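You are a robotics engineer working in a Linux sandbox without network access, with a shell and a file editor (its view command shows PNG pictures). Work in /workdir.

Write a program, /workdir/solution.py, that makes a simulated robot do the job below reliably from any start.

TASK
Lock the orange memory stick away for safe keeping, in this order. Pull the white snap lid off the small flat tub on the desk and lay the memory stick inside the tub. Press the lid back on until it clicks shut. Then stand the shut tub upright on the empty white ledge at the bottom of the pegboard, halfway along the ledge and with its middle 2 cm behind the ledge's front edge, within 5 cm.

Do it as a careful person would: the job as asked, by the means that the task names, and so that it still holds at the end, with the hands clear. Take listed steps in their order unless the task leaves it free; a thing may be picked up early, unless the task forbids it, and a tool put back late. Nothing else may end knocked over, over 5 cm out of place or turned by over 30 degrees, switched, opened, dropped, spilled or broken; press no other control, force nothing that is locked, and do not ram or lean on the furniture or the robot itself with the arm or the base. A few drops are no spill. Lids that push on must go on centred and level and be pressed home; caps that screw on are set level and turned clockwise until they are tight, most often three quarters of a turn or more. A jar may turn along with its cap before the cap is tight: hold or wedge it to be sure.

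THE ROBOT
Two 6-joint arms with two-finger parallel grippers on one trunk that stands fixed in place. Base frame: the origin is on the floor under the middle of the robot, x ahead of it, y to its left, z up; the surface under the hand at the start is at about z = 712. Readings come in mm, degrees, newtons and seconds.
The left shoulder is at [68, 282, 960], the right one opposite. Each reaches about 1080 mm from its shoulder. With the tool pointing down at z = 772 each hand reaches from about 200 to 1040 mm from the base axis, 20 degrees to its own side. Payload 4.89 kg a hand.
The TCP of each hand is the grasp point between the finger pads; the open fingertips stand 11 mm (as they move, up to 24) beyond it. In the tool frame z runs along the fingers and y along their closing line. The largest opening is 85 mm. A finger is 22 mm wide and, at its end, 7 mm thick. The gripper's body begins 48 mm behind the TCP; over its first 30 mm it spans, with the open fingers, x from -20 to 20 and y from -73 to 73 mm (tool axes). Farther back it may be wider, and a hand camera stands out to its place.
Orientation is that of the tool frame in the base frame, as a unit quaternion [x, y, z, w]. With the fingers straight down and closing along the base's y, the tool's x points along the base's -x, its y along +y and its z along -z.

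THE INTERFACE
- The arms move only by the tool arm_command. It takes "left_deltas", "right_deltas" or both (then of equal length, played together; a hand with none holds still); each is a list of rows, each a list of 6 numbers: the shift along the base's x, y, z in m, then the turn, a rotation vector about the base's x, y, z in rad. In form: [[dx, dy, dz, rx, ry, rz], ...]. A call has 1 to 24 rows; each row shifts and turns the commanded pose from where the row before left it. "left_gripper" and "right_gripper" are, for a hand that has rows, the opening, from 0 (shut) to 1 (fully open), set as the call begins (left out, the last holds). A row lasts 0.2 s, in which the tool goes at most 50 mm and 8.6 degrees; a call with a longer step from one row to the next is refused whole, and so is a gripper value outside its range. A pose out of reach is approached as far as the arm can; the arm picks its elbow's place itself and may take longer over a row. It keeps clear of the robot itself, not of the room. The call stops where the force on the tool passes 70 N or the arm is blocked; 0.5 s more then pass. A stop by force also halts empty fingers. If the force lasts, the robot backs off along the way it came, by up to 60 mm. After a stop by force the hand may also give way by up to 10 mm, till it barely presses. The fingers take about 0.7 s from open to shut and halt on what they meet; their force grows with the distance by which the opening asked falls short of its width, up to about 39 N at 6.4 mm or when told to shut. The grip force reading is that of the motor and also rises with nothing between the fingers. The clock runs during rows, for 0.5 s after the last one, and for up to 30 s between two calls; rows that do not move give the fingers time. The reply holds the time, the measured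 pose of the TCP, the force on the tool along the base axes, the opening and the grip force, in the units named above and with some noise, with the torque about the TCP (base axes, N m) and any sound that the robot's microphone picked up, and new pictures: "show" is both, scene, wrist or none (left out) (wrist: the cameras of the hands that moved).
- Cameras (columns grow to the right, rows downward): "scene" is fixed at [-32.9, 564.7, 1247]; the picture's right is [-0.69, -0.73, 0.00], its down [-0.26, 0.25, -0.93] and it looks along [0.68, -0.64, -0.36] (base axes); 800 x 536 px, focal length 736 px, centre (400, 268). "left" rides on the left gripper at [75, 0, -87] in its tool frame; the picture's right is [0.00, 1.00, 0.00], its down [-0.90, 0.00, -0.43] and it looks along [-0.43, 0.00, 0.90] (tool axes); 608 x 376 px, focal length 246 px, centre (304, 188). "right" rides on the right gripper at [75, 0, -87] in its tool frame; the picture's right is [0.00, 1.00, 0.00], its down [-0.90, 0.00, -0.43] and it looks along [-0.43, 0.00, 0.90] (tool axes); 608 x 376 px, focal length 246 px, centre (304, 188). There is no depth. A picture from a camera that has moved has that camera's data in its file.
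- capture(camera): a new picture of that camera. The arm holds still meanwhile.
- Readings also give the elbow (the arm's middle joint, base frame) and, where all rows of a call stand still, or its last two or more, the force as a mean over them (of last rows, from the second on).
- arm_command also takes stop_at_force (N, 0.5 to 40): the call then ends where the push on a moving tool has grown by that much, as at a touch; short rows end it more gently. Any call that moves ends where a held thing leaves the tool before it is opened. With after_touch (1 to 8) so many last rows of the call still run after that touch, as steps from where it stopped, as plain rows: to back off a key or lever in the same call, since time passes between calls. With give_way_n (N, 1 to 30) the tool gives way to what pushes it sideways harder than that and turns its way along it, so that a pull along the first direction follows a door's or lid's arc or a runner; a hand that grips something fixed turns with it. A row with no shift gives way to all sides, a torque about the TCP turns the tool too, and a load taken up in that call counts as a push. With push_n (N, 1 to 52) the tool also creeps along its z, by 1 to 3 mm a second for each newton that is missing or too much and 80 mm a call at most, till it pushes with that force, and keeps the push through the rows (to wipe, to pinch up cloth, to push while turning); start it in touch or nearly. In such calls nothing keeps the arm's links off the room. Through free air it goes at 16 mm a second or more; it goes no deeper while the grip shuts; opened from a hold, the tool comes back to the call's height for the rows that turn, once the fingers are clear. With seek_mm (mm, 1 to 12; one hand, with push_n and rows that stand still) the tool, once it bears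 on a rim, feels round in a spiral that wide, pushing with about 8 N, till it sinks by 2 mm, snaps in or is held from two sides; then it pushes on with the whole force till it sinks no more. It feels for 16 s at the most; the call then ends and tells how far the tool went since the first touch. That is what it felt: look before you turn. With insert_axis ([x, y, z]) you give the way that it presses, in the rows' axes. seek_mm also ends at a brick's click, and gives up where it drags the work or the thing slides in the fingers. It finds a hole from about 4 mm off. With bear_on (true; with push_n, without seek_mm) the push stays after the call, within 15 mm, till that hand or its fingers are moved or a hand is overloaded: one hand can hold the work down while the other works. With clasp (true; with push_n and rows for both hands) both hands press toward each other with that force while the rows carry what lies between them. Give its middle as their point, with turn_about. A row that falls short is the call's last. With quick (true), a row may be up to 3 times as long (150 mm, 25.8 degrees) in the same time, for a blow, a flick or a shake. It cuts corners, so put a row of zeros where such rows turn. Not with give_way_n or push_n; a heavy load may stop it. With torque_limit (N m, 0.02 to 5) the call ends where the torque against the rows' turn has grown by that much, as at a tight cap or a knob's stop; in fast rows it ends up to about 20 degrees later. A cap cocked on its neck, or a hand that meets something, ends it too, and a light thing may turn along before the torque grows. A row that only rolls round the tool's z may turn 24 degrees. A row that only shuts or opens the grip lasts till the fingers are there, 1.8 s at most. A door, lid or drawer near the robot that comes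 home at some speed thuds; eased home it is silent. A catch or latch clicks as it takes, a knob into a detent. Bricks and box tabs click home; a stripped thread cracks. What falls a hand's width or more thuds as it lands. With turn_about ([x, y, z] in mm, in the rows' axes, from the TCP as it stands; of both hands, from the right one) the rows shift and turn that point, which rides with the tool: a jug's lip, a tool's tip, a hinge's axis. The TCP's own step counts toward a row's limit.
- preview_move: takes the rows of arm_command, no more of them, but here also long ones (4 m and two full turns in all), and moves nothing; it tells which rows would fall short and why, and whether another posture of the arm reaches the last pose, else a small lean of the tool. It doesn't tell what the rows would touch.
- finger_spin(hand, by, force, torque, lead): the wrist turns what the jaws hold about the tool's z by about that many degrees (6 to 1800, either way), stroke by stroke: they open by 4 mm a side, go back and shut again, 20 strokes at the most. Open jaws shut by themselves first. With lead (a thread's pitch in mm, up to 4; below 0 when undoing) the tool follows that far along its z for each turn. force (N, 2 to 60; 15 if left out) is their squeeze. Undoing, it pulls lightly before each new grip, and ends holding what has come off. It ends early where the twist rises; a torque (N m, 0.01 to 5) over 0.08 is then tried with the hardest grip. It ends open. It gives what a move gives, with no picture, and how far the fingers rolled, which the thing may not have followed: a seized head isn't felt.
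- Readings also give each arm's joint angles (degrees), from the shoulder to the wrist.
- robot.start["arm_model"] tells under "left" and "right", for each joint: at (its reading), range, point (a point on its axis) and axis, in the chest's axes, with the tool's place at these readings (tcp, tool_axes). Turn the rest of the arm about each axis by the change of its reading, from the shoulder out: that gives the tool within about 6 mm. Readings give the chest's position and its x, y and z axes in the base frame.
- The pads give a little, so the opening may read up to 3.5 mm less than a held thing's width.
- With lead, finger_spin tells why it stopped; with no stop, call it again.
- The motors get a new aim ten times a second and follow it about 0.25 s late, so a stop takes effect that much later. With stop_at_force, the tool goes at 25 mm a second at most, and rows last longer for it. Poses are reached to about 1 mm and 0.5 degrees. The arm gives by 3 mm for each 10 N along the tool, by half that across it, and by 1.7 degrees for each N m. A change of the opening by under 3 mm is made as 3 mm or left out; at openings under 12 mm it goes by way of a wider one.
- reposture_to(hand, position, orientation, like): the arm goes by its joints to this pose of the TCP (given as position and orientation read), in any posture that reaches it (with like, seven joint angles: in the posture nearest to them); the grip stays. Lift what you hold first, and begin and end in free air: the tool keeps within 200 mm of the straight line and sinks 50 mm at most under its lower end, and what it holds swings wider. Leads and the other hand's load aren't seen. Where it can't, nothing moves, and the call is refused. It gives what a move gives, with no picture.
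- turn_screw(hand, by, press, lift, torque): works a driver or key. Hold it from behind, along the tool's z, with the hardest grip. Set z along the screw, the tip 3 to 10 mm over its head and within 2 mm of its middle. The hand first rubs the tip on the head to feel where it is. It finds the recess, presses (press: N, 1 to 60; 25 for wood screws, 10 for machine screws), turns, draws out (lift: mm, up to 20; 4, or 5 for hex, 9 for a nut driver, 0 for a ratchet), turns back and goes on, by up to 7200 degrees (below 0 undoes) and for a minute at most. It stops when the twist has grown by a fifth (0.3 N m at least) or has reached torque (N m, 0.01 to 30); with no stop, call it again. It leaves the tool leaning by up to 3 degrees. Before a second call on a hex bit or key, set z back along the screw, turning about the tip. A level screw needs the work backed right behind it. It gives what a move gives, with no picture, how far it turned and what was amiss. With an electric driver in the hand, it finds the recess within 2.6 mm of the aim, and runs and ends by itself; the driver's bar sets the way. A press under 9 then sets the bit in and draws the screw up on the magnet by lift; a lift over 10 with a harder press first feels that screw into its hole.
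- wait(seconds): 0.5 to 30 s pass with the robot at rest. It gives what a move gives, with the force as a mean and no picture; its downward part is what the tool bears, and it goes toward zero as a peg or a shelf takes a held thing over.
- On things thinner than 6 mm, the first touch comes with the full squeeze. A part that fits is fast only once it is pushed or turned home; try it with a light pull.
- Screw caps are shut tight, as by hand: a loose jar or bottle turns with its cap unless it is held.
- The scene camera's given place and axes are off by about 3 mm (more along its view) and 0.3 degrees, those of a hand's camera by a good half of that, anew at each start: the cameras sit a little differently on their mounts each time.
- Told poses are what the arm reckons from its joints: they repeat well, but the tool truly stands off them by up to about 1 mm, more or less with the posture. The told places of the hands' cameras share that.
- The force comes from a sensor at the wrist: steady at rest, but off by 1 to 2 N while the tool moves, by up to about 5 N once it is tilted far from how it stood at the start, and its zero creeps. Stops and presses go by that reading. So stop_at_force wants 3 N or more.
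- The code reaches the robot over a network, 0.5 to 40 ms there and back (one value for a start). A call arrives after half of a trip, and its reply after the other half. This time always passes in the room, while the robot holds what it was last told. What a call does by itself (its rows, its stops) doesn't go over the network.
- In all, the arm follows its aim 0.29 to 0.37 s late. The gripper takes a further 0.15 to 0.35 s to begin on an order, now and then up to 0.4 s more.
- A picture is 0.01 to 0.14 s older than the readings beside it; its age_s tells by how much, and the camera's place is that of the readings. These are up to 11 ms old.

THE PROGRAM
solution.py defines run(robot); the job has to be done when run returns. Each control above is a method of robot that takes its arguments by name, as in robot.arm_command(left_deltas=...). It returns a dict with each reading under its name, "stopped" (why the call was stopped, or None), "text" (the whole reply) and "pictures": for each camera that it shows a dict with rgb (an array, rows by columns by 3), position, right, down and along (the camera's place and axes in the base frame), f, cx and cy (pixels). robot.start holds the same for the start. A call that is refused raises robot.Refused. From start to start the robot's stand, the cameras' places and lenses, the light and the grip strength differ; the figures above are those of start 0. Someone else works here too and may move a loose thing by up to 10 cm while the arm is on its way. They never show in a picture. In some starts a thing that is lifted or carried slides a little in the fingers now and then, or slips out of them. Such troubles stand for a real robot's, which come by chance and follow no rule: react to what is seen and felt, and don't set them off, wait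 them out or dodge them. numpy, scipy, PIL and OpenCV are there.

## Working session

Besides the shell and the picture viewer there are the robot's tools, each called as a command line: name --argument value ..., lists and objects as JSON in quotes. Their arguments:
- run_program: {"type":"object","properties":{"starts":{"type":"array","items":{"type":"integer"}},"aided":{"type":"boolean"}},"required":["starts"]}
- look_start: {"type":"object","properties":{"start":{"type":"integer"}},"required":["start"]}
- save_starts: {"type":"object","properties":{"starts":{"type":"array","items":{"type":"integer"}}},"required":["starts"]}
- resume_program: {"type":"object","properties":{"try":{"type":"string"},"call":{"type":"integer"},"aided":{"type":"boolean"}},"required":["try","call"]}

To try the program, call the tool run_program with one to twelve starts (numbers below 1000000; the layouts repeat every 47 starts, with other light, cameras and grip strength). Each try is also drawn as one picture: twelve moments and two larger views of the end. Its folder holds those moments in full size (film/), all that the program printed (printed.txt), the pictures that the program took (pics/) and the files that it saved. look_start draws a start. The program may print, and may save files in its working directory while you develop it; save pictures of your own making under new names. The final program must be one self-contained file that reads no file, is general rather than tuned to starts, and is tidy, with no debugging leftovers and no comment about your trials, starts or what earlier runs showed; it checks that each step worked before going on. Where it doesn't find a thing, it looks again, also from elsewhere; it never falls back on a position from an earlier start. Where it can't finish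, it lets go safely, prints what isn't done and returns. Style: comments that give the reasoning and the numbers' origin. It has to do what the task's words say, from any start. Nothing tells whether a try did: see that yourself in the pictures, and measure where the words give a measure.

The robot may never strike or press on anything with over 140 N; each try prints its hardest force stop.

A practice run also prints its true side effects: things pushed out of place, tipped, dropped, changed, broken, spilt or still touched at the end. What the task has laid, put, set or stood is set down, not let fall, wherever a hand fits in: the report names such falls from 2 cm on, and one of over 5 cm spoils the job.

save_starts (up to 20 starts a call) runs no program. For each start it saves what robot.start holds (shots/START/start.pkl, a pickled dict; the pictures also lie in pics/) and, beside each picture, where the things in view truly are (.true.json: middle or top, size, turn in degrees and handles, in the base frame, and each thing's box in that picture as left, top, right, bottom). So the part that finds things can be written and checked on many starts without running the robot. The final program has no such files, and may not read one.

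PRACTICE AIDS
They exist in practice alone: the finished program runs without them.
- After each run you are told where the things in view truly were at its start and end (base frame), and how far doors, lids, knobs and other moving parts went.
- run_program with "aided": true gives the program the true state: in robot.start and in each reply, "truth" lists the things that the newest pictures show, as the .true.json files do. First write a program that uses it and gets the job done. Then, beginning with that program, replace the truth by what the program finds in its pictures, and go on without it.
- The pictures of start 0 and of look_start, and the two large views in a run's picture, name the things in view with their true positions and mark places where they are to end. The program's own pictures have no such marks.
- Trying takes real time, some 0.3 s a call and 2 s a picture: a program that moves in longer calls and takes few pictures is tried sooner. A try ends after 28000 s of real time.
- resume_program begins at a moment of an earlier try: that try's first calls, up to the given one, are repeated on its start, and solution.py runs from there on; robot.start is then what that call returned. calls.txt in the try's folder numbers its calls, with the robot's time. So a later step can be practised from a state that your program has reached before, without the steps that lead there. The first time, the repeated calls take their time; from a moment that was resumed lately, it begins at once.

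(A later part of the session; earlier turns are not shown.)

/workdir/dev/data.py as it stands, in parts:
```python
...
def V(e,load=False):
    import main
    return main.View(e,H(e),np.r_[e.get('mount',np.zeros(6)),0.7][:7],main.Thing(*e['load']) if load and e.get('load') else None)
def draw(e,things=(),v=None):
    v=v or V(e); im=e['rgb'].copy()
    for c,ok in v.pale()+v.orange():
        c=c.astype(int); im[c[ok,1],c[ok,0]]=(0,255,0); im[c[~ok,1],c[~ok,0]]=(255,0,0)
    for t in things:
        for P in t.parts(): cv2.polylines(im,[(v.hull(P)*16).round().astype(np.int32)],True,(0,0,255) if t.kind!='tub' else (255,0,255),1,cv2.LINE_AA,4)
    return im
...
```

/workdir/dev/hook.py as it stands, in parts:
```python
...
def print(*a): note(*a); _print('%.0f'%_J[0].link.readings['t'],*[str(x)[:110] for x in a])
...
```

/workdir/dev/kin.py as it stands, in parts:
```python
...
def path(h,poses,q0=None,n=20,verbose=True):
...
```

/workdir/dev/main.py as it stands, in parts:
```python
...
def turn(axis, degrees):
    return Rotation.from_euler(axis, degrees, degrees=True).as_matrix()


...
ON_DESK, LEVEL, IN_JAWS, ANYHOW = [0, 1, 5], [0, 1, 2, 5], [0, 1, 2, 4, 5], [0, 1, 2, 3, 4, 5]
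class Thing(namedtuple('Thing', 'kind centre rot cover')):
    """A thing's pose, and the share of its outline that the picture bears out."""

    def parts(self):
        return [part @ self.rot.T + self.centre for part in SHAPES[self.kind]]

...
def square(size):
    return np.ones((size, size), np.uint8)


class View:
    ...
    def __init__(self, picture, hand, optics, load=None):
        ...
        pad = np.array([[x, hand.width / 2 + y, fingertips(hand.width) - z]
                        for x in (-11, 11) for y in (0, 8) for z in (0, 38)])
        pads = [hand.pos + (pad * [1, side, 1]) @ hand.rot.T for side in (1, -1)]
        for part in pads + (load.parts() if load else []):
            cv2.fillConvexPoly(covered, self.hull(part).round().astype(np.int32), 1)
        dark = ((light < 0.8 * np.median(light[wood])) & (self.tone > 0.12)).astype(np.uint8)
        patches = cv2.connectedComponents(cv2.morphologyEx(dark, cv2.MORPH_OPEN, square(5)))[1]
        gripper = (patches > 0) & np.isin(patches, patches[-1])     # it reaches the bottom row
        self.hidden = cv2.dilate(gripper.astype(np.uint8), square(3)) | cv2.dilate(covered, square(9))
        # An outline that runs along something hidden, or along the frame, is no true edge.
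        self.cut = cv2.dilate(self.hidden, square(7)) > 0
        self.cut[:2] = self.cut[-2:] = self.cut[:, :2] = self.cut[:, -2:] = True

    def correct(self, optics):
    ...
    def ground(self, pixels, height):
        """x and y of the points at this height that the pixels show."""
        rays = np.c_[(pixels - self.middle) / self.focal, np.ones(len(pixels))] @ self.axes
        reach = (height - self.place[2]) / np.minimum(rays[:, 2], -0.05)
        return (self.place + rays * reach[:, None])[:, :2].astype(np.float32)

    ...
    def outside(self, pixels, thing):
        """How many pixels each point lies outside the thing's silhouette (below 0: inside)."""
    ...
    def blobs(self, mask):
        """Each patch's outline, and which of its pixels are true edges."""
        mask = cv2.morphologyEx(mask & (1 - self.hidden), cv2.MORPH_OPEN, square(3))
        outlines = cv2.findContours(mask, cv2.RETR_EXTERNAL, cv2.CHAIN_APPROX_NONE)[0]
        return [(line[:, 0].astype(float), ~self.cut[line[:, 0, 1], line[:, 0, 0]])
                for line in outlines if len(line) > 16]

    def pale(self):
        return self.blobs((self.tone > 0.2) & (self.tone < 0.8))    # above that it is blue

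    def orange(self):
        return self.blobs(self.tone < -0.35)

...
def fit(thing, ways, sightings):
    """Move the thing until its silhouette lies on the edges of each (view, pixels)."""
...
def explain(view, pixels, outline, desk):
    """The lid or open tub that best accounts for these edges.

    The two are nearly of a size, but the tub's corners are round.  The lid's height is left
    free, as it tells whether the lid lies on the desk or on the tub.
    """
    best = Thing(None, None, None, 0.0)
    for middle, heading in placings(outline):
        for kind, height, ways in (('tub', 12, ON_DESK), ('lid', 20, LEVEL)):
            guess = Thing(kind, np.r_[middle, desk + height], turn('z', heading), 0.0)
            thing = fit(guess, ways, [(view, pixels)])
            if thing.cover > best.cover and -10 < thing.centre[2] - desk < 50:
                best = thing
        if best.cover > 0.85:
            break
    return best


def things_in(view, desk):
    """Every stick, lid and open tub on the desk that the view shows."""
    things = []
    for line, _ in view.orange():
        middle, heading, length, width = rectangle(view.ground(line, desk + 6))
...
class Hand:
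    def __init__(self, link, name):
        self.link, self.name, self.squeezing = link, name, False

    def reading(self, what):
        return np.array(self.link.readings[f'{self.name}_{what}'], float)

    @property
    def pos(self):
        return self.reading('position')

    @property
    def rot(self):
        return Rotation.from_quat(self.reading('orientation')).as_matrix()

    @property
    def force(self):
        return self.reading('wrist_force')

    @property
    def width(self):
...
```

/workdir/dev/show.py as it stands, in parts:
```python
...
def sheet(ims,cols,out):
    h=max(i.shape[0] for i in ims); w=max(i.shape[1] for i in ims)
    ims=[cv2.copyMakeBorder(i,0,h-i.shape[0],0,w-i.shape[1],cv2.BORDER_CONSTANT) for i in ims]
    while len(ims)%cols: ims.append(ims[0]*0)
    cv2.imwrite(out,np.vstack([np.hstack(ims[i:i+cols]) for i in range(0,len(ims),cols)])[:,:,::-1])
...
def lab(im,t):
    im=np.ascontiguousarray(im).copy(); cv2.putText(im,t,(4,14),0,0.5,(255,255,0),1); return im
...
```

```bash
cd /workdir; cat dev/mk.py dev/hook.py dev/sab.py dev/data.py dev/tr.sh; ls; ls dev; nproc
```

```text
import sys,pickle
"""mk.py ['{start: scenario}']  builds solution.py = main + hook (+ staged mishaps)"""
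s=open('/workdir/dev/main.py').read()+open('/workdir/dev/hook.py').read()
if len(sys.argv)>1:
    sc={round(pickle.load(open(f'/workdir/shots/{k}/start.pkl','rb'))['left_position'][0],1):v for k,v in eval(sys.argv[1]).items()}
    s+=open('/workdir/dev/sab.py').read()%repr(sc)
open('/workdir/solution.py','w').write(s); compile(s,'solution.py','exec')


# ======== development hook (not part of the final program) ========
import pickle as _pk, time as _time, traceback as _tb
np.set_printoptions(suppress=True, precision=1, linewidth=160)
_LOG=[]; _TXT=[]; _TRUTH={}
_print=print
def note(*a): _TXT.append('%6.1f '%_J[0].link.readings['t']+' '.join(str(x) for x in a))
def print(*a): note(*a); _print('%.0f'%_J[0].link.readings['t'],*[str(x)[:110] for x in a])
_J=[None]
_N={'flat clear tub':'tub','flat tub lid':'lid','memory stick':'stick'}
def _picture(self,camera):
    reply=self.robot.capture(camera=camera); self.listen(reply)
    t=reply.get('truth') or []; t=t['things'] if isinstance(t,dict) else t
    t={_N[x['name']]:x for x in t if x['name'] in _N}; _TRUTH.update(t)
    h=_J[0].hand; import sys
    names=[]; f=sys._getframe(2)
    while f and len(names)<3 and f.f_code.co_name!='run':
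        if not f.f_code.co_name.startswith('_'): names.append(f.f_code.co_name)
        f=f.f_back
    p=dict(reply['pictures'][camera]); 
    _LOG.append(dict(p,tag='<'.join(names),pos=h.pos,rot=h.rot,width=h.width,truth=t,mount=_J[0].optics,desk=_J[0].desk,t=self.readings['t'],load=tuple(_J[0].carried()) if h.holding and _J[0].load else None))
    note('pic',len(_LOG)-1,_LOG[-1]['tag'],h.pos,h.width,' '.join('%s %s %d/%d'%(n,[int(v) for v in x['centre']],x['yaw'],x['tilt']) for n,x in t.items()))
    return p
Link.picture=_picture
_cmd=Link.command
def _command(self,**k):
    s=_cmd(self,**k); n='left' if 'left_deltas' in k else 'right'; r=self.readings
    note('   ',n[0],np.array(r[n+'_position']),'F',np.array(r[n+'_wrist_force']),'w',r[n+'_width'],k.get('stop_at_force',''),(s or '')[:40],r.get('heard') or '')
    return s
Link.command=_command
def _wrap(name,show):
    f=getattr(Job,name)
    def _g(self,*a,**k):
        r=f(self,*a,**k); note('>>',name,show(self,r)); return r
    setattr(Job,name,_g)
def _th(t): return None if t is None else '%s %s h%.1f c%.2f'%(t.kind,t.centre,heading_of(t.rot),t.cover)
_wrap('spot',lambda s,r:_th(r)); _wrap('calibrate',lambda s,r:(float(s.wall),float(round(s.desk,1)),np.round(s.optics,2).tolist()))
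_wrap('find_ledge',lambda s,r:s.ledge); _wrap('free_place',lambda s,r:r); _wrap('feel',lambda s,r:r); _wrap('press',lambda s,r:r)
_wrap('check_load',lambda s,r:'%s pitch %.1f c%.2f'%(s.load.centre,angle_between(s.load.rot,s.gripped.rot),s.load.cover))
def run(robot):
    _J[0]=Job(robot); t0=_time.process_time()
    try: _J[0].run()
    except Exception: _TXT.append(_tb.format_exc()); raise
    finally:
        _TXT.append('cpu %.1f'%(_time.process_time()-t0))
        open('trace.txt','w').write('\n'.join(_TXT)+'\n')
        for e in _LOG: e['rgb']=cv2.imencode('.png',np.asarray(e['rgb']))[1].tobytes()
        _pk.dump(_LOG,open('log.pkl','wb'))

# ---- staged mishaps
_SCEN=%s
def _scen(job):
    return _SCEN.get(round(job.link.robot.start['left_position'][0],1),(None,))
_done=[]
_press=Job.press
def _p(self,home,rot):
    sc=_scen(self)
    if sc[0]=='lid' and not _done:
        _done.append(1); self.hand.go(home+np.array(sc[1])+up(15),turn('z',sc[2])@rot); self.hand.go(home+np.array(sc[1])); self.hand.release(80); self.hand.send([STILL]*4)
        raise Trouble('STAGED %%s'%%(sc,))
    return _press(self,home,rot)
Job.press=_p
_find=Job.find
def _f(self,kind,behind=0.0):
    t=_find(self,kind,behind); sc=_scen(self)
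    if sc[0]=='stick' and behind and not _done:
        _done.append(1); p=t.centre+np.array(sc[1])+up(22); self.hand.go(self.on_desk(p,HOVER),aim(heading_of(t.rot)+sc[2])); self.hand.go(p); self.hand.release(40); self.hand.send([STILL]*4)
        raise Trouble('STAGED %%s'%%(sc,))
    return t
Job.find=_f
_chk=Job.check_load
def _c(self):
    r=_chk(self); sc=_scen(self)
    if sc[0]=='drop' and not _done and self.hand.pos[2]>900:
        _done.append(1); self.hand.go(self.hand.pos+np.array(sc[1]),Rotation.from_rotvec(np.radians(sc[2])).as_matrix()@self.hand.rot); self.hand.release(85); self.hand.send([STILL]*5)
        raise Trouble('STAGED %%s'%%(sc,))
    return r
Job.check_load=_c
import sys,pickle,glob,cv2; sys.path.insert(0,'/workdir/dev')
import numpy as np; np.set_printoptions(suppress=True,precision=2,linewidth=200)
from show import sheet,lab
RUNS=['010_start1']+['012_start%d'%s for s in (2,3,4,8,16,17,19,22,28,41)]
def LG(r):
    L=pickle.load(open('/workdir/runs/%s/log.pkl'%r,'rb'))
    for e in L:
        if isinstance(e['rgb'],bytes): e['rgb']=cv2.imdecode(np.frombuffer(e['rgb'],np.uint8),1)
    return L
class H:
    def __init__(s,e): s.pos,s.rot,s.width=e['pos'],e['rot'],e['width']
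def V(e,load=False):
    import main
    return main.View(e,H(e),np.r_[e.get('mount',np.zeros(6)),0.7][:7],main.Thing(*e['load']) if load and e.get('load') else None)
def draw(e,things=(),v=None):
    v=v or V(e); im=e['rgb'].copy()
    for c,ok in v.pale()+v.orange():
        c=c.astype(int); im[c[ok,1],c[ok,0]]=(0,255,0); im[c[~ok,1],c[~ok,0]]=(255,0,0)
    for t in things:
        for P in t.parts(): cv2.polylines(im,[(v.hull(P)*16).round().astype(np.int32)],True,(0,0,255) if t.kind!='tub' else (255,0,255),1,cv2.LINE_AA,4)
    return im
if __name__=='__main__':
    L=LG(sys.argv[1]); sel=[int(a) for a in sys.argv[2:]]
    sheet([lab(L[i]['rgb'],'%d %s'%(i,L[i]['tag'])) for i in sel],3 if len(sel)>4 else 2,'/workdir/v.png')
#!/bin/bash
# usage: tr.sh run from to  -> the trace between two robot times
awk -v a=$2 -v b=$3 '$1>=a && $1<=b' /workdir/runs/$1/trace.txt | cut -c1-${4:-170}
dev
m_scene.png
mont.py
pics
runs
shots
solution.py
start0
summ.py
v.png
aided.py
base.py
data.py
e1.py
e2.py
e3.py
e4.py
e5.py
e6.py
head.py
hook.py
kin.py
main.py
mk.py
mont.py
sab.py
shape.py
show.py
showlog.py
tr.sh
vis.py
2
```

```bash
cd /workdir; cat dev/show.py | head -40; ls runs | tail -30; for r in 017_start4 017_start8; do grep -E "pic|>>|Setback" runs/$r/trace.txt | awk '$1>140' | cut -c1-200 | head -40; done
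```

```text
import pickle,cv2,numpy as np,sys
def sheet(ims,cols,out):
    h=max(i.shape[0] for i in ims); w=max(i.shape[1] for i in ims)
    ims=[cv2.copyMakeBorder(i,0,h-i.shape[0],0,w-i.shape[1],cv2.BORDER_CONSTANT) for i in ims]
    while len(ims)%cols: ims.append(ims[0]*0)
    cv2.imwrite(out,np.vstack([np.hstack(ims[i:i+cols]) for i in range(0,len(ims),cols)])[:,:,::-1])
def proj(p,P):
    d=np.asarray(P,float)-p['position']; z=d@p['along']
    return np.stack([p['cx']+p['f']*(d@p['right'])/z,p['cy']+p['f']*(d@p['down'])/z],-1)
def crop(p,P,w,h,k):
    u,v=proj(p,P); M=np.array([[k,0,w/2-k*u],[0,k,h/2-k*v]])
    return cv2.warpAffine(p['rgb'],M,(w,h),flags=cv2.INTER_CUBIC)
def lab(im,t):
    im=np.ascontiguousarray(im).copy(); cv2.putText(im,t,(4,14),0,0.5,(255,255,0),1); return im
if __name__=='__main__':
    import glob
    d=pickle.load(open(glob.glob(sys.argv[1]+'/**/shots.pkl',recursive=True)[0],'rb'))
    names=sys.argv[2:] or list(d)
    sheet([lab(d[n]['rgb'],n) for n in names],2,'/workdir/v.png')
def ortho(p,O,U,V,us,vs,k,g=20,gamma=1.0):
    uu,vv=np.meshgrid(np.arange(us[0],us[1],1/k),np.arange(vs[0],vs[1],1/k))
    P=np.array(O)+uu[...,None]*np.array(U)+vv[...,None]*np.array(V)
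    m=proj(p,P).astype(np.float32)
    im=cv2.remap(p['rgb'],m[...,0],m[...,1],cv2.INTER_CUBIC)
    im=(255*(im/255.)**gamma).astype(np.uint8)
    if g:
      ov=im.copy()
      for u in range(us[0],us[1],g):
        cv2.line(ov,(int((u-us[0])*k),0),(int((u-us[0])*k),9999),(0,255,0),1)
      for v in range(vs[0],vs[1],g):
        cv2.line(ov,(0,int((v-vs[0])*k)),(9999,int((v-vs[0])*k)),(0,255,0),1)
      im=cv2.addWeighted(im,0.65,ov,0.35,0)
      for u in range(us[0],us[1],g): cv2.putText(im,str(u),(int((u-us[0])*k)+1,12),0,0.35,(255,0,0))
      for v in range(vs[0],vs[1],g): cv2.putText(im,str(v),(0,int((v-vs[0])*k)+12),0,0.35,(255,0,0))
    return im
012_start17
012_start19
012_start2
012_start22
012_start28
012_start3
012_start4
012_start41
012_start8
013_start3
014_start3
015_start4
016_start16
016_start17
016_start19
016_start2
016_start28
016_start3
016_start41
016_start50
016_start51
016_start52
017_start1
017_start16
017_start17
017_start2
017_start22
017_start3
017_start4
017_start8
 146.6 pic 26 check_load<close_tub [ 550.9 -129.5  796.1] 62.0 tub [550, -10, 724] -90/0 stick [550, -4, 720] 0/90 lid [551, -129, 782] -90/0
 146.6 >> check_load [ 0.7  0.  13.8] pitch 0.1 c1.01
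 146.6 pic 27 close_tub [ 550.9 -129.5  796.1] 62.0 tub [550, -10, 724] -90/0 stick [550, -4, 720] 0/90 lid [551, -129, 782] -90/0
 148.5 pic 28 close_tub [551.1 -49.1 797.2] 62.0 tub [550, -10, 724] -90/0 stick [550, -4, 720] 0/90 lid [551, -49, 783] -90/0
 153.7 Setback: STAGED ('lid', (42, 0, 12), 0).
 156.3 pic 29 look<spot<find [665.1  39.4 807.2] 84.8 tub [550, -10, 724] -90/0 stick [550, -4, 720] 0/90 lid [605, -9, 731] -90/26
 156.3 >> spot None
 160.4 pic 30 look<leads<find [ 480.2   50.  1102.5] 84.8 tub [550, -10, 724] -90/0 stick [550, -4, 720] 0/90 lid [605, -9, 731] -90/26
 164.6 pic 31 look<spot<find [601.6  -9.6 807.9] 84.8 tub [550, -10, 724] -90/0 stick [550, -4, 720] 0/90 lid [605, -9, 731] -90/26
 164.6 >> spot None
 166.3 pic 32 look<spot<find [551.6  -9.2 806.8] 84.8 tub [550, -10, 724] -90/0 stick [550, -4, 720] 0/90 lid [605, -9, 731] -90/26
 166.3 >> spot None
 170.2 pic 33 look<leads<find [ 479.5 -130.1 1011.9] 84.8 tub [550, -10, 724] -90/0 stick [550, -4, 720] 0/90 lid [605, -9, 731] -90/26
 174.0 pic 34 look<spot<find [551.5  -9.7 807.1] 84.8 tub [550, -10, 724] -90/0 stick [550, -4, 720] 0/90 lid [605, -9, 731] -90/26
 174.0 >> spot None
 177.8 pic 35 look<leads<find [ 479.6  249.9 1012.2] 84.8 tub [550, -10, 724] -90/0 stick [550, -4, 720] 0/90 lid [605, -9, 731] -90/26
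 181.6 pic 36 look<spot<find [551.  -11.  806.6] 84.8 tub [550, -10, 724] -90/0 stick [550, -4, 720] 0/90 lid [605, -9, 731] -90/26
 181.6 >> spot None
 185.4 pic 37 look<leads<find [649.6  50.7 993. ] 84.8 tub [550, -10, 724] -90/0 stick [550, -4, 720] 0/90 lid [605, -9, 731] -90/26
 190.0 pic 38 look<spot<find [602.   -9.4 806.5] 84.8 tub [550, -10, 724] -90/0 stick [550, -4, 720] 0/90 lid [605, -9, 731] -90/26
 190.0 >> spot None
 191.7 pic 39 look<spot<find [550.8  -8.8 807.5] 84.8 tub [550, -10, 724] -90/0 stick [550, -4, 720] 0/90 lid [605, -9, 731] -90/26
 191.7 >> spot None
 195.6 pic 40 look<leads<find [380.3  49.7 992.7] 84.8 tub [550, -10, 724] -90/0 stick [550, -4, 720] 0/90 lid [605, -9, 731] -90/26
 199.4 pic 41 look<spot<find [593.8  -9.4 805.7] 84.8 tub [550, -10, 724] -90/0 stick [550, -4, 720] 0/90 lid [605, -9, 731] -90/26
 199.4 >> spot None
 201.3 pic 42 look<spot<find [553.9  -8.6 808. ] 84.8 tub [550, -10, 724] -90/0 stick [550, -4, 720] 0/90 lid [605, -9, 731] -90/26
 201.3 >> spot None
 205.1 pic 43 look<leads<find [ 649.2 -151.   963.1] 84.8 tub [550, -10, 724] -90/0 stick [550, -4, 720] 0/90 lid [605, -9, 731] -90/26
 209.1 pic 44 look<spot<find [550.3  -8.8 806.6] 84.8 tub [550, -10, 724] -90/0 stick [550, -4, 720] 0/90 lid [605, -9, 731] -90/26
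 209.1 >> spot None
 210.9 pic 45 look<spot<find [601.4  -6.5 807.5] 84.8 tub [550, -10, 724] -90/0 stick [550, -4, 720] 0/90 lid [605, -9, 731] -90/26
 210.9 >> spot None
 214.6 pic 46 look<leads<find [650.6 299.9 991.9] 84.8 tub [550, -10, 724] -90/0 stick [550, -4, 720] 0/90 lid [605, -9, 731] -90/26
 219.6 pic 47 look<spot<find [550.9 -12.6 807.4] 84.8 tub [550, -10, 724] -90/0 stick [550, -4, 720] 0/90 lid [605, -9, 731] -90/26
 219.6 >> spot None
 219.6 Setback: the lid was not found.
 221.8 pic 48 look<spot<find [664.9  39.8 806.8] 84.8 tub [550, -10, 724] -90/0 stick [550, -4, 720] 0/90 lid [605, -9, 731] -90/26
 221.8 >> spot None
 225.6 pic 49 look<leads<find [ 479.8   50.1 1102.4] 84.8 tub [550, -10, 724] -90/0 stick [550, -4, 720] 0/90 lid [605, -9, 731] -90/26
 148.1 pic 27 look<spot<find [549.3  39.1 806.9] 84.8 tub [550, 41, 724] -90/0 stick [549, 47, 720] 0/90 lid [666, 91, 718] -90/0
 148.1 >> spot tub [549.5  40.2 723.4] h90.6 c1.00
 149.6 pic 28 look<spot<find [549.4  40.1 805.8] 84.8 tub [550, 41, 724] -90/0 stick [549, 47, 720] 0/90 lid [666, 91, 718] -90/0
 149.6 >> spot tub [549.5  40.  723.4] h90.7 c1.01
 151.6 pic 29 look<spot<find [665.2  89.9 807.3] 84.8 tub [550, 41, 724] -90/0 stick [549, 47, 720] 0/90 lid [666, 91, 718] -90/0
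 151.6 >> spot lid [664.9  89.1 718.2] h90.0 c1.02
 156.5 pic 30 look<spot<pick [665.   88.8 732. ] 78.0 tub [550, 41, 724] -90/0 stick [549, 47, 720] 0/90 lid [666, 91, 718] -90/0
 156.5 >> spot lid [665.2  89.5 718.9] h89.9 c0.94
 163.7 pic 31 check_load<close_tub [550.5 -80.8 796.3] 62.0 tub [550, 41, 724] -90/0 stick [549, 47, 720] 0/90 lid [551, -79, 783] -89/1
 163.7 >> check_load [ 0.4 -0.6 13.9] pitch 0.3 c1.01
 163.7 pic 32 close_tub [550.5 -80.8 796.3] 62.0 tub [550, 41, 724] -90/0 stick [549, 47, 720] 0/90 lid [551, -79, 783] -89/1
 165.4 pic 33 close_tub [550.3   0.5 796.2] 62.0 tub [550, 41, 724] -90/0 stick [549, 47, 720] 0/90 lid [551, 2, 783] -89/0
 170.7 Setback: STAGED ('lid', (0, 65, 12), 0).
 173.3 pic 34 look<spot<find [665.   88.8 806.4] 84.8 tub [550, 41, 724] -90/0 stick [549, 47, 720] 0/90 lid [555, 112, 737] -89/20
 173.3 >> spot None
 177.2 pic 35 look<leads<find [ 480.3   50.7 1101.9] 84.8 tub [550, 41, 724] -90/0 stick [549, 47, 720] 0/90 lid [555, 112, 737] -89/20
 181.3 pic 36 look<spot<find [557.1 106.5 805.9] 84.8 tub [550, 41, 724] -90/0 stick [549, 47, 720] 0/90 lid [555, 112, 737] -89/20
 181.3 >> spot lid [555.5 110.4 747.6] h88.3 c0.50
 185.1 pic 37 free_place<lay_lid_aside [ 611.1  151.  1041.5] 84.8 tub [550, 41, 724] -90/0 stick [549, 47, 720] 0/90 lid [555, 112, 737] -89/20
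 185.1 >> free_place [670.  150.  711.4]
 188.4 pic 38 look<spot<find [555.8 109.7 806. ] 84.8 tub [550, 41, 724] -90/0 stick [549, 47, 720] 0/90 lid [555, 112, 737] -89/20
 188.4 >> spot lid [551.8 111.3 750.5] h94.1 c0.51
 188.4 Setback: the lid lies 39 mm above the desk.
 190.2 pic 39 look<spot<find [552.  111.2 806.2] 84.8 tub [550, 41, 724] -90/0 stick [549, 47, 720] 0/90 lid [555, 112, 737] -89/20
 190.2 >> spot lid [555.3 111.4 748.7] h88.5 c0.50
 194.1 pic 40 free_place<lay_lid_aside [ 610.2  152.2 1042.6] 84.8 tub [550, 41, 724] -90/0 stick [549, 47, 720] 0/90 lid [555, 112, 737] -89/20
 194.1 >> free_place [670.  150.  711.4]
 197.4 pic 41 look<spot<find [554.9 111.  805.3] 84.8 tub [550, 41, 724] -90/0 stick [549, 47, 720] 0/90 lid [555, 112, 737] -89/20
 197.4 >> spot lid [551.7 111.3 750.3] h94.1 c0.51
 197.4 Setback: the lid lies 39 mm above the desk.
 199.2 pic 42 look<spot<find [551.8 111.6 806.7] 84.8 tub [550, 41, 724] -90/0 stick [549, 47, 720] 0/90 lid [555, 112, 737] -89/20
 199.2 >> spot lid [555.4 111.4 749. ] h88.5 c0.49
 203.1 pic 43 free_place<lay_lid_aside [ 609.8  150.7 1041.3] 84.8 tub [550, 41, 724] -90/0 stick [549, 47, 720] 0/90 lid [555, 112, 737] -89/20
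 203.1 >> free_place [670.  150.  711.4]
 206.4 pic 44 look<spot<find [556.3 111.7 805.5] 84.8 tub [550, 41, 724] -90/0 stick [549, 47, 720] 0/90 lid [555, 112, 737] -89/20
 206.4 >> spot lid [551.6 111.6 750.7] h94.0 c0.51
 206.4 Setback: the lid lies 39 mm above the desk.
 208.2 pic 45 look<spot<find [551.7 111.6 806.7] 84.8 tub [550, 41, 724] -90/0 stick [549, 47, 720] 0/90 lid [555, 112, 737] -89/20
 208.2 >> spot None
 212.2 pic 46 look<leads<find [ 480.3   49.9 1101.3] 84.8 tub [550, 41, 724] -90/0 stick [549, 47, 720] 0/90 lid [555, 112, 737] -89/20
```

```bash
cd /workdir; cat > dev/ev.py <<'EOF'
import sys,glob,os,pickle,time; sys.path.insert(0,'/workdir/dev')
from data import *
import main
def load():
    if os.path.exists('/workdir/dev/looks.pkl'): return pickle.load(open('/workdir/dev/looks.pkl','rb'))
    out=[]
    for r in sorted(glob.glob('/workdir/runs/01[5-9]_*')+glob.glob('/workdir/runs/0[2-9]?_*')):
        if not os.path.exists(r+'/log.pkl'): continue
        L=pickle.load(open(r+'/log.pkl','rb')); keys=set()
        for i,e in enumerate(L):
            if not e['tag'].startswith('look') or not e['truth']: continue
            key=(tuple((e['pos']/12).round()),str([(n,[int(v) for v in x['centre']]) for n,x in e['truth'].items()]))
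            if key in keys: continue
            keys.add(key); e['name']='%s:%d'%(os.path.basename(r),i); out.append(e)
    pickle.dump(out,open('/workdir/dev/looks.pkl','wb')); return out
def one(e):
    e=dict(e); e['rgb']=cv2.imdecode(np.frombuffer(e['rgb'],np.uint8),1); t0=time.process_time()
    v=V(e,True); th=[t for t in main.things_in(v,e['desk']) if 320<t.centre[0]<850 and abs(t.centre[1])<450]
    return e['name'],[tuple(t) for t in th],time.process_time()-t0
if __name__=='__main__':
    E=load(); 
    from multiprocessing import Pool
    with Pool(2) as p: R=p.map(one,E,chunksize=8)
    n=dict(ok=0,false=0,miss=0)
    for e,(name,th,dt) in zip(E,R):
        th=[main.Thing(*t) for t in th]; tr=e['truth']; msg=[]; got=set()
        for t in th:
            x=tr.get(t.kind); d=np.linalg.norm(t.centre[:2]-np.array(x['centre'][:2])) if x else 999
            if d>(15 if t.kind=='stick' else 10): msg.append('FALSE %s %s c%.2f d%.0f tilt%.0f'%(t.kind,t.centre.round(),t.cover,d,np.degrees(np.arccos(min(1,abs(t.rot[2,2])))))); n['false']+=1
            else: n['ok']+=1; got.add(t.kind)
        for k,x in tr.items():
            if k in got or k=='stick' or (e['load'] and e['load'][0]==k): continue
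            if k=='tub' and 'lid' in tr and np.linalg.norm(np.subtract(x['centre'],tr['lid']['centre'])[:2])<30: continue
            if np.linalg.norm(np.array(x['centre'][:2])-e['pos'][:2])<(40 if e['pos'][2]<850 else 150): msg.append('MISS %s %s/%d'%(k,np.round(x['centre']),x['tilt'])); n['miss']+=1
        if msg and len(sys.argv)>1: print(name,'z%d'%e['pos'][2],' | '.join(msg))
    print(len(E),n,'cpu mean %.2f max %.2f'%(np.mean([r[2] for r in R]),max(r[2] for r in R)))
EOF
time python3 dev/ev.py v | cut -c1-190 | tail -90
```

```text
016_start19:23 z805 FALSE lid [587. -97. 739.] c0.46 d161 tilt0
016_start19:25 z807 FALSE lid [ 413. -345.  724.] c0.48 d463 tilt0
016_start19:36 z806 FALSE tub [ 469. -167.  723.] c0.50 d176 tilt0
016_start2:2 z807 FALSE lid [ 423. -212.  724.] c0.62 d291 tilt0
016_start28:18 z1101 FALSE tub [662.  90. 723.] c1.07 d124 tilt0
016_start3:16 z806 FALSE tub [577. -52. 723.] c0.56 d145 tilt0
016_start3:19 z806 FALSE tub [ 412. -275.  723.] c0.49 d390 tilt0
016_start3:22 z806 FALSE tub [463. -91. 723.] c0.63 d201 tilt0
016_start3:23 z806 FALSE tub [462. -91. 723.] c0.68 d201 tilt0
016_start3:24 z806 FALSE tub [577. -48. 723.] c0.46 d140 tilt0
016_start3:29 z806 FALSE lid [470. -62. 743.] c0.50 d171 tilt0
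016_start41:16 z805 FALSE tub [ 560. -129.  723.] c0.48 d169 tilt0
016_start41:17 z806 FALSE tub [ 457. -198.  723.] c0.48 d256 tilt0
016_start41:19 z805 FALSE lid [ 420. -321.  739.] c0.60 d479 tilt0
016_start41:21 z806 FALSE tub [ 589. -132.  723.] c0.53 d176 tilt0
016_start41:22 z806 FALSE lid [ 468. -179.  718.] c0.53 d333 tilt0
016_start41:23 z805 FALSE lid [ 422. -323.  738.] c0.54 d480 tilt0
016_start41:26 z806 FALSE lid [ 466. -169.  719.] c0.53 d327 tilt0
016_start41:27 z805 FALSE tub [ 420. -348.  723.] c0.56 d409 tilt0
016_start41:31 z806 FALSE tub [ 441. -129.  723.] c0.52 d202 tilt0
016_start41:33 z805 FALSE tub [ 579. -138.  723.] c0.49 d180 tilt0
016_start41:38 z805 FALSE lid [ 464. -154.  716.] c0.48 d213 tilt0
016_start50:4 z807 FALSE tub [457. -61. 725.] c0.54 d185 tilt0
016_start50:16 z807 FALSE tub [568. -29. 725.] c0.58 d123 tilt0
016_start50:18 z1101 FALSE tub [662. 140. 725.] c1.03 d119 tilt0
016_start50:19 z807 FALSE tub [ 412. -272.  725.] c0.47 d391 tilt0
016_start50:22 z807 FALSE tub [466. -87. 725.] c0.51 d199 tilt0
016_start50:24 z807 FALSE tub [569. -25. 725.] c0.59 d119 tilt0
016_start51:2 z806 FALSE tub [ 444. -186.  724.] c0.48 d214 tilt0
016_start51:17 z806 FALSE tub [ 441. -222.  723.] c0.47 d240 tilt0
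016_start51:22 z806 FALSE tub [ 450. -224.  723.] c0.53 d237 tilt0
016_start51:24 z806 FALSE tub [ 387. -308.  723.] c0.55 d341 tilt0 | FALSE lid [552.  -7. 729.] c0.82 d122 tilt0
016_start51:25 z737 FALSE lid [550.  -6. 731.] c0.65 d124 tilt0
016_start51:27 z805 FALSE tub [ 450. -205.  723.] c0.46 d220 tilt0
016_start51:34 z806 FALSE tub [ 454. -197.  723.] c0.53 d213 tilt0
016_start51:37 z806 FALSE tub [ 453. -200.  723.] c0.46 d206 tilt0
016_start52:24 z806 FALSE tub [ 421. -283.  722.] c0.48 d351 tilt0
016_start52:27 z805 FALSE tub [465. -91. 722.] c0.56 d159 tilt0
016_start52:28 z804 FALSE tub [468. -93. 722.] c0.62 d160 tilt0
016_start52:29 z805 FALSE tub [565. -60. 722.] c0.45 d103 tilt0
016_start52:34 z804 FALSE tub [ 474. -102.  722.] c0.58 d165 tilt0
017_start1:16 z805 FALSE tub [ 580. -131.  723.] c0.53 d130 tilt0
017_start1:17 z806 FALSE tub [ 457. -165.  723.] c0.54 d186 tilt0
017_start1:19 z806 FALSE tub [ 422. -333.  723.] c0.59 d352 tilt0
017_start1:22 z805 FALSE tub [ 581. -129.  723.] c0.53 d128 tilt0
017_start1:23 z806 FALSE tub [ 469. -180.  723.] c0.52 d193 tilt0
017_start1:25 z805 FALSE tub [ 581. -127.  723.] c0.58 d125 tilt0
017_start17:2 z806 FALSE tub [ 442. -164.  724.] c0.49 d240 tilt0
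017_start17:17 z807 FALSE tub [ 442. -172.  724.] c0.47 d241 tilt0
017_start17:34 z807 FALSE tub [ 554. -147.  724.] c0.47 d190 tilt0
017_start17:35 z806 FALSE lid [ 379. -171.  721.] c0.45 d283 tilt0
017_start17:46 z807 FALSE tub [ 451. -172.  724.] c0.66 d237 tilt0
017_start2:2 z807 FALSE lid [ 412. -237.  708.] c0.52 d318 tilt0
017_start2:19 z805 FALSE tub [ 381. -332.  723.] c0.51 d408 tilt0
017_start2:29 z806 FALSE tub [ 433. -220.  723.] c0.58 d286 tilt0
017_start22:2 z806 FALSE tub [ 443. -189.  724.] c0.48 d217 tilt0
017_start22:19 z805 FALSE tub [ 361. -399.  723.] c0.47 d431 tilt0
017_start22:22 z805 FALSE lid [551.  -6. 732.] c0.69 d123 tilt0
017_start22:29 z806 FALSE lid [ 341. -211.  718.] c0.49 d409 tilt0
017_start3:16 z806 FALSE tub [569. -24. 724.] c0.46 d116 tilt0
017_start3:19 z806 FALSE tub [ 415. -276.  724.] c0.55 d391 tilt0
017_start3:22 z806 FALSE tub [462. -90. 724.] c0.63 d201 tilt0
017_start3:23 z806 FALSE tub [462. -90. 724.] c0.60 d201 tilt0
017_start3:24 z805 FALSE tub [574. -39. 724.] c0.50 d132 tilt0
017_start3:33 z806 FALSE tub [476. -94. 724.] c0.48 d198 tilt0
017_start3:35 z806 FALSE tub [584. -30. 724.] c0.50 d127 tilt0
017_start3:36 z806 FALSE tub [461. -91. 724.] c0.57 d202 tilt0
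017_start3:42 z806 FALSE tub [464. -87. 724.] c0.48 d197 tilt0
017_start4:29 z807 FALSE tub [589. -39. 724.] c0.53 d49 tilt0
017_start4:31 z807 FALSE tub [603.  -7. 724.] c0.49 d53 tilt0 | MISS lid [605.  -9. 731.]/26
017_start4:40 z992 FALSE lid [594.  -9. 732.] c0.50 d11 tilt0
017_start4:41 z805 MISS lid [605.  -9. 731.]/26
017_start4:43 z963 FALSE tub [602.  -6. 724.] c0.45 d52 tilt0 | MISS lid [605.  -9. 731.]/26
017_start4:53 z806 FALSE tub [ 458. -199.  724.] c0.47 d211 tilt0 | FALSE tub [603.  -7. 724.] c0.46 d53 tilt0 | MISS lid [605.  -9. 731.]/26
017_start4:63 z962 FALSE tub [602.  -7. 724.] c0.45 d52 tilt0 | MISS lid [605.  -9. 731.]/26
017_start8:16 z806 FALSE tub [562. -84. 723.] c0.49 d125 tilt0
017_start8:19 z806 FALSE tub [ 412. -330.  723.] c0.50 d396 tilt0
017_start8:21 z806 FALSE tub [558. -85. 723.] c0.45 d126 tilt0
017_start8:22 z806 FALSE tub [ 454. -153.  723.] c0.58 d216 tilt0
017_start8:23 z805 FALSE tub [ 391. -331.  723.] c0.49 d404 tilt0
017_start8:24 z806 FALSE tub [ 348. -262.  723.] c0.45 d364 tilt0
017_start8:27 z806 FALSE tub [ 454. -154.  723.] c0.55 d218 tilt0
017_start8:35 z1101 FALSE tub [557. 107. 723.] c0.70 d66 tilt0 | MISS lid [555. 112. 737.]/20
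017_start8:36 z805 FALSE tub [454. -95. 723.] c0.51 d166 tilt0
017_start8:47 z806 MISS tub [550.  41. 724.]/0
017_start8:69 z806 FALSE tub [462. -96. 723.] c0.50 d163 tilt0 | FALSE tub [556. 111. 723.] c0.51 d70 tilt0 | MISS lid [555. 112. 737.]/20
017_start8:71 z1010 FALSE tub [552. 101. 723.] c0.49 d60 tilt0
017_start8:72 z807 FALSE tub [ 459. -147.  723.] c0.56 d209 tilt0 | MISS tub [550.  41. 724.]/0
017_start8:76 z757 MISS lid [555. 112. 737.]/20
368 {'ok': 688, 'false': 94, 'miss': 10} cpu mean 0.34 max 1.56
real	1m9.258s
user	2m9.384s
sys	0m0.701s
```

```bash
cd /workdir; cat > dev/sh.py <<'EOF'
import sys; sys.path.insert(0,'/workdir/dev')
from data import *; import main, ev
E={e['name']:e for e in ev.load()}; ims=[]
for n in sys.argv[1:]:
    e=dict(E[n]); e['rgb']=cv2.imdecode(np.frombuffer(e['rgb'],np.uint8),1); v=V(e,True)
    th=main.things_in(v,e['desk']); ims.append(lab(draw(e,th,v),n+' '+' '.join('%s%.2f'%(t.kind,t.cover) for t in th)))
sheet(ims,2 if len(ims)<5 else 3,'/workdir/v.png')
EOF
python3 dev/sh.py 016_start3:23 016_start41:19 016_start51:24 017_start22:22 016_start50:24 017_start17:46
```

```text
(no output)
```

View /workdir/v.png

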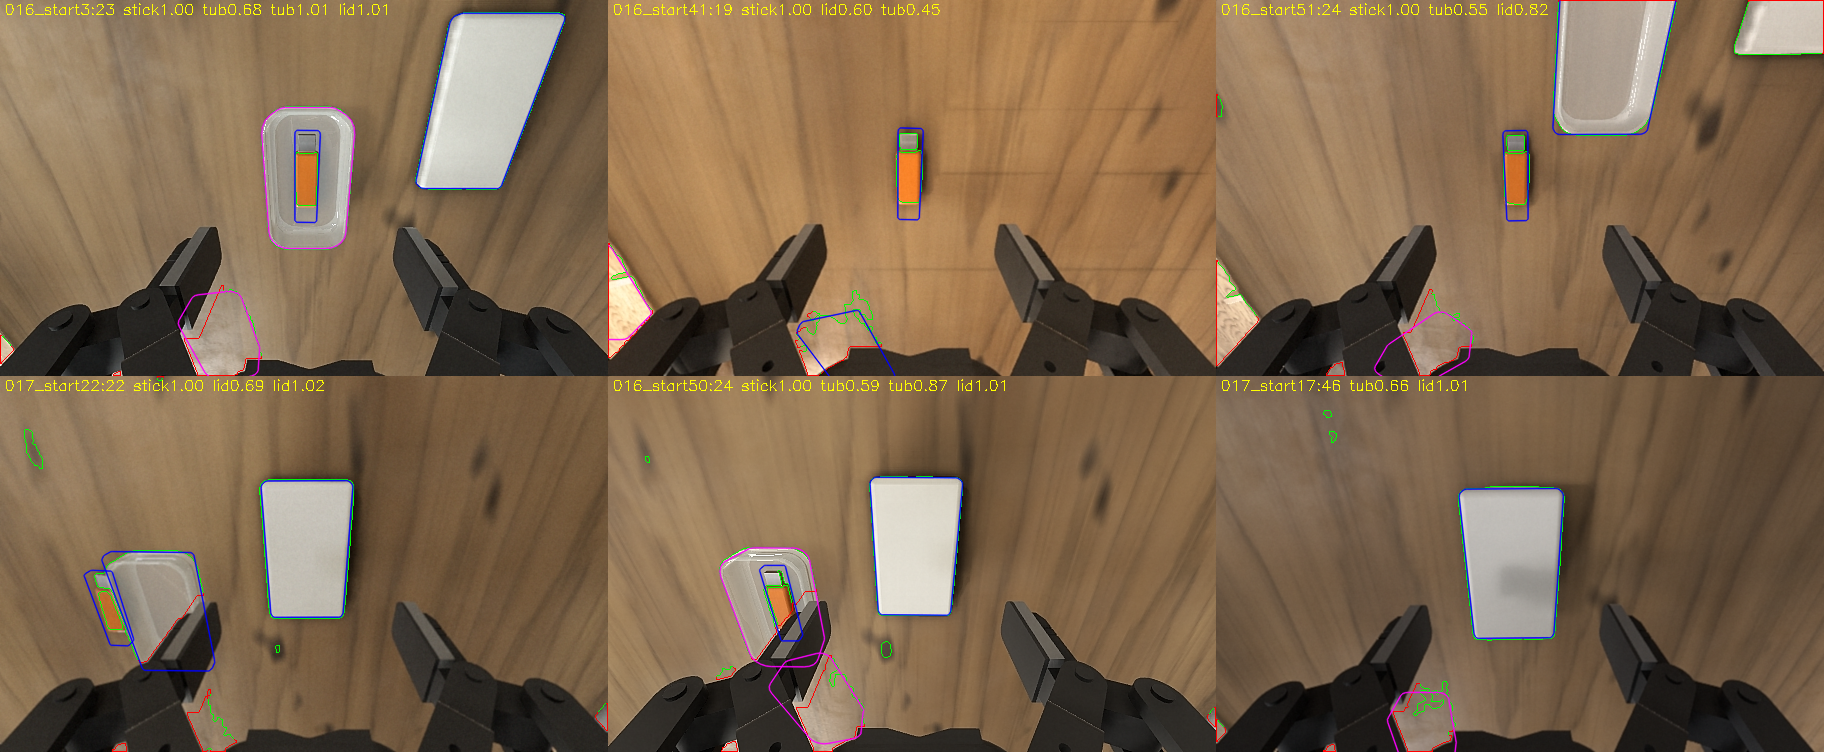

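```bash
cd /workdir; cat > dev/g.py <<'EOF'
import sys; sys.path.insert(0,'/workdir/dev')
from data import *; import main, ev
E=ev.load(); G={'lid':[],'tub':[],'other':[]}; per=[]
for e in E:
    e=dict(e); e['rgb']=cv2.imdecode(np.frombuffer(e['rgb'],np.uint8),1); v=V(e,True)
    g=cv2.morphologyEx(v.tone,cv2.MORPH_GRADIENT,main.square(5))
    B=v.pale()
    if not B: continue
    px=np.vstack([l[t] for l,t in B]); rest=np.ones(len(px),bool)
    for k in ('lid','tub'):
        x=e['truth'].get(k)
        if not x: continue
        t=main.Thing(k,np.array(x['centre'],float),main.turn('z',x['yaw']),1)
        if len(px)==0: continue
        d=abs(v.outside(px,t)); rest&=d>12
        if x['tilt']<3:
            p=px[d<3].astype(int); G[k]+=list(g[p[:,1],p[:,0]])
            if len(p)>100: per.append((np.percentile(g[p[:,1],p[:,0]],20),k,e['name']))
    P=v.ground(px,e['desk']) if len(px) else np.zeros((0,2)); rest&=(P[:,0]>330)&(P[:,0]<800)&(abs(P[:,1])<350)
    for c,_ in v.orange(): rest&=np.linalg.norm(px-c.mean(0),axis=1)>60
    p=px[rest].astype(int); G['other']+=list(g[p[:,1],p[:,0]])
for k,x in G.items(): print(k,len(x),np.percentile(x,[1,5,10,25,50,75,90,95]))
print(sorted(per)[:12])
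EOF
python3 dev/g.py
```

```text
lid 109974 [0.31 0.37 0.39 0.42 0.45 0.49 0.54 0.59]
tub 64646 [0.26 0.3  0.32 0.36 0.4  0.44 0.47 0.49]
other 73838 [0.01 0.01 0.02 0.02 0.03 0.05 0.16 0.52]
[(np.float32(0.23418409), 'tub', '017_start17:39'), (np.float32(0.23907617), 'tub', '017_start3:25'), (np.float32(0.24003117), 'tub', '017_start4:25'), (np.float32(0.26990563), 'tub', '016_start52:30'), (np.float32(0.27307868), 'tub', '016_start17:18'), (np.float32(0.27425855), 'tub', '017_start17:21'), (np.float32(0.2754998), 'tub', '017_start17:16'), (np.float32(0.2789894), 'lid', '017_start17:34'), (np.float32(0.2823705), 'lid', '017_start17:42'), (np.float32(0.28360575), 'tub', '016_start17:26'), (np.float32(0.28366247), 'tub', '016_start52:21'), (np.float32(0.2856875), 'tub', '017_start17:29')]
```

```bash
cd /workdir; cp dev/main.py dev/main_v1.py; python3 - <<'EOF'
p='/workdir/dev/main.py'; s=open(p).read()
def rep(a,b):
    global s
    assert s.count(a)==1,(s.count(a),a); s=s.replace(a,b)
rep("""        self.hidden = cv2.dilate(gripper.astype(np.uint8), square(3)) | cv2.dilate(covered, square(9))
        # An outline that runs along something hidden, or along the frame, is no true edge.
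        self.cut = cv2.dilate(self.hidden, square(7)) > 0
        self.cut[:2] = self.cut[-2:] = self.cut[:, :2] = self.cut[:, -2:] = True
""","""        self.hidden = (cv2.dilate(gripper.astype(np.uint8), square(3))
                       | cv2.dilate(covered, square(9)))

        # An outline that runs along something hidden, or along the frame, is no true edge.  Nor
        # is the fringe of a glare, where the tone steps by under 0.1; a thing's steps by over 0.2.
        self.cut = cv2.dilate(self.hidden, square(7)) > 0
        self.cut[:2] = self.cut[-2:] = self.cut[:, :2] = self.cut[:, -2:] = True
        self.edge = ~self.cut & (cv2.morphologyEx(self.tone, cv2.MORPH_GRADIENT, square(5)) > 0.15)
""")
rep("~self.cut[line[:, 0, 1], line[:, 0, 0]])","self.edge[line[:, 0, 1], line[:, 0, 0]])")
rep("""        if best.cover > 0.85:
            break
    return best
""","""        if best.cover > 0.85:
            return best
        # A lid that leans on the tub has one edge on the desk.
        thing = fit(thing, ANYHOW, [(view, pixels)])
        if (thing.cover > best.cover + 0.1 and 10 < thing.tilt < 50
                and abs(thing.parts()[0][:, 2].min() - desk) < 8):
            best = thing
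    return best
""")
rep('''    def parts(self):
        return [part @''','''    @property
    def tilt(self):
        return math.degrees(math.acos(min(abs(self.rot[2, 2]), 1.0)))

    def parts(self):
        return [part @''')
open(p,'w').write(s)
EOF
time python3 dev/ev.py v | cut -c1-190 | tail -60
```

```text
016_start16:19 z1102 FALSE tub [658.  42. 724.] c0.75 d72 tilt0
016_start28:18 z1101 FALSE tub [662.  90. 723.] c1.07 d124 tilt0
016_start50:18 z1101 FALSE tub [662. 140. 725.] c1.03 d119 tilt0
016_start51:24 z806 FALSE lid [552.  -7. 729.] c0.82 d122 tilt0
016_start51:25 z737 FALSE lid [550.  -6. 731.] c0.65 d124 tilt0
017_start1:2 z807 FALSE lid [ 508. -189.  741.] c0.55 d194 tilt44
017_start22:22 z805 FALSE lid [551.  -6. 732.] c0.69 d123 tilt0
017_start8:35 z1101 FALSE tub [557. 107. 723.] c0.70 d66 tilt0 | MISS lid [555. 112. 737.]/20
017_start8:47 z806 MISS tub [550.  41. 724.]/0
017_start8:69 z806 FALSE tub [556. 111. 723.] c0.51 d70 tilt0 | MISS lid [555. 112. 737.]/20
017_start8:71 z1010 FALSE tub [552. 101. 723.] c0.49 d60 tilt0
017_start8:72 z807 MISS tub [550.  41. 724.]/0
368 {'ok': 701, 'false': 10, 'miss': 4} cpu mean 0.31 max 2.34
real	1m1.812s
user	1m56.035s
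sys	0m1.100s
```

```bash
cd /workdir; python3 dev/sh.py 017_start1:2 017_start8:35 017_start8:47 017_start8:69 017_start8:36 017_start4:31 017_start4:29 016_start16:19 016_start28:18
```

```text
(no output)
```

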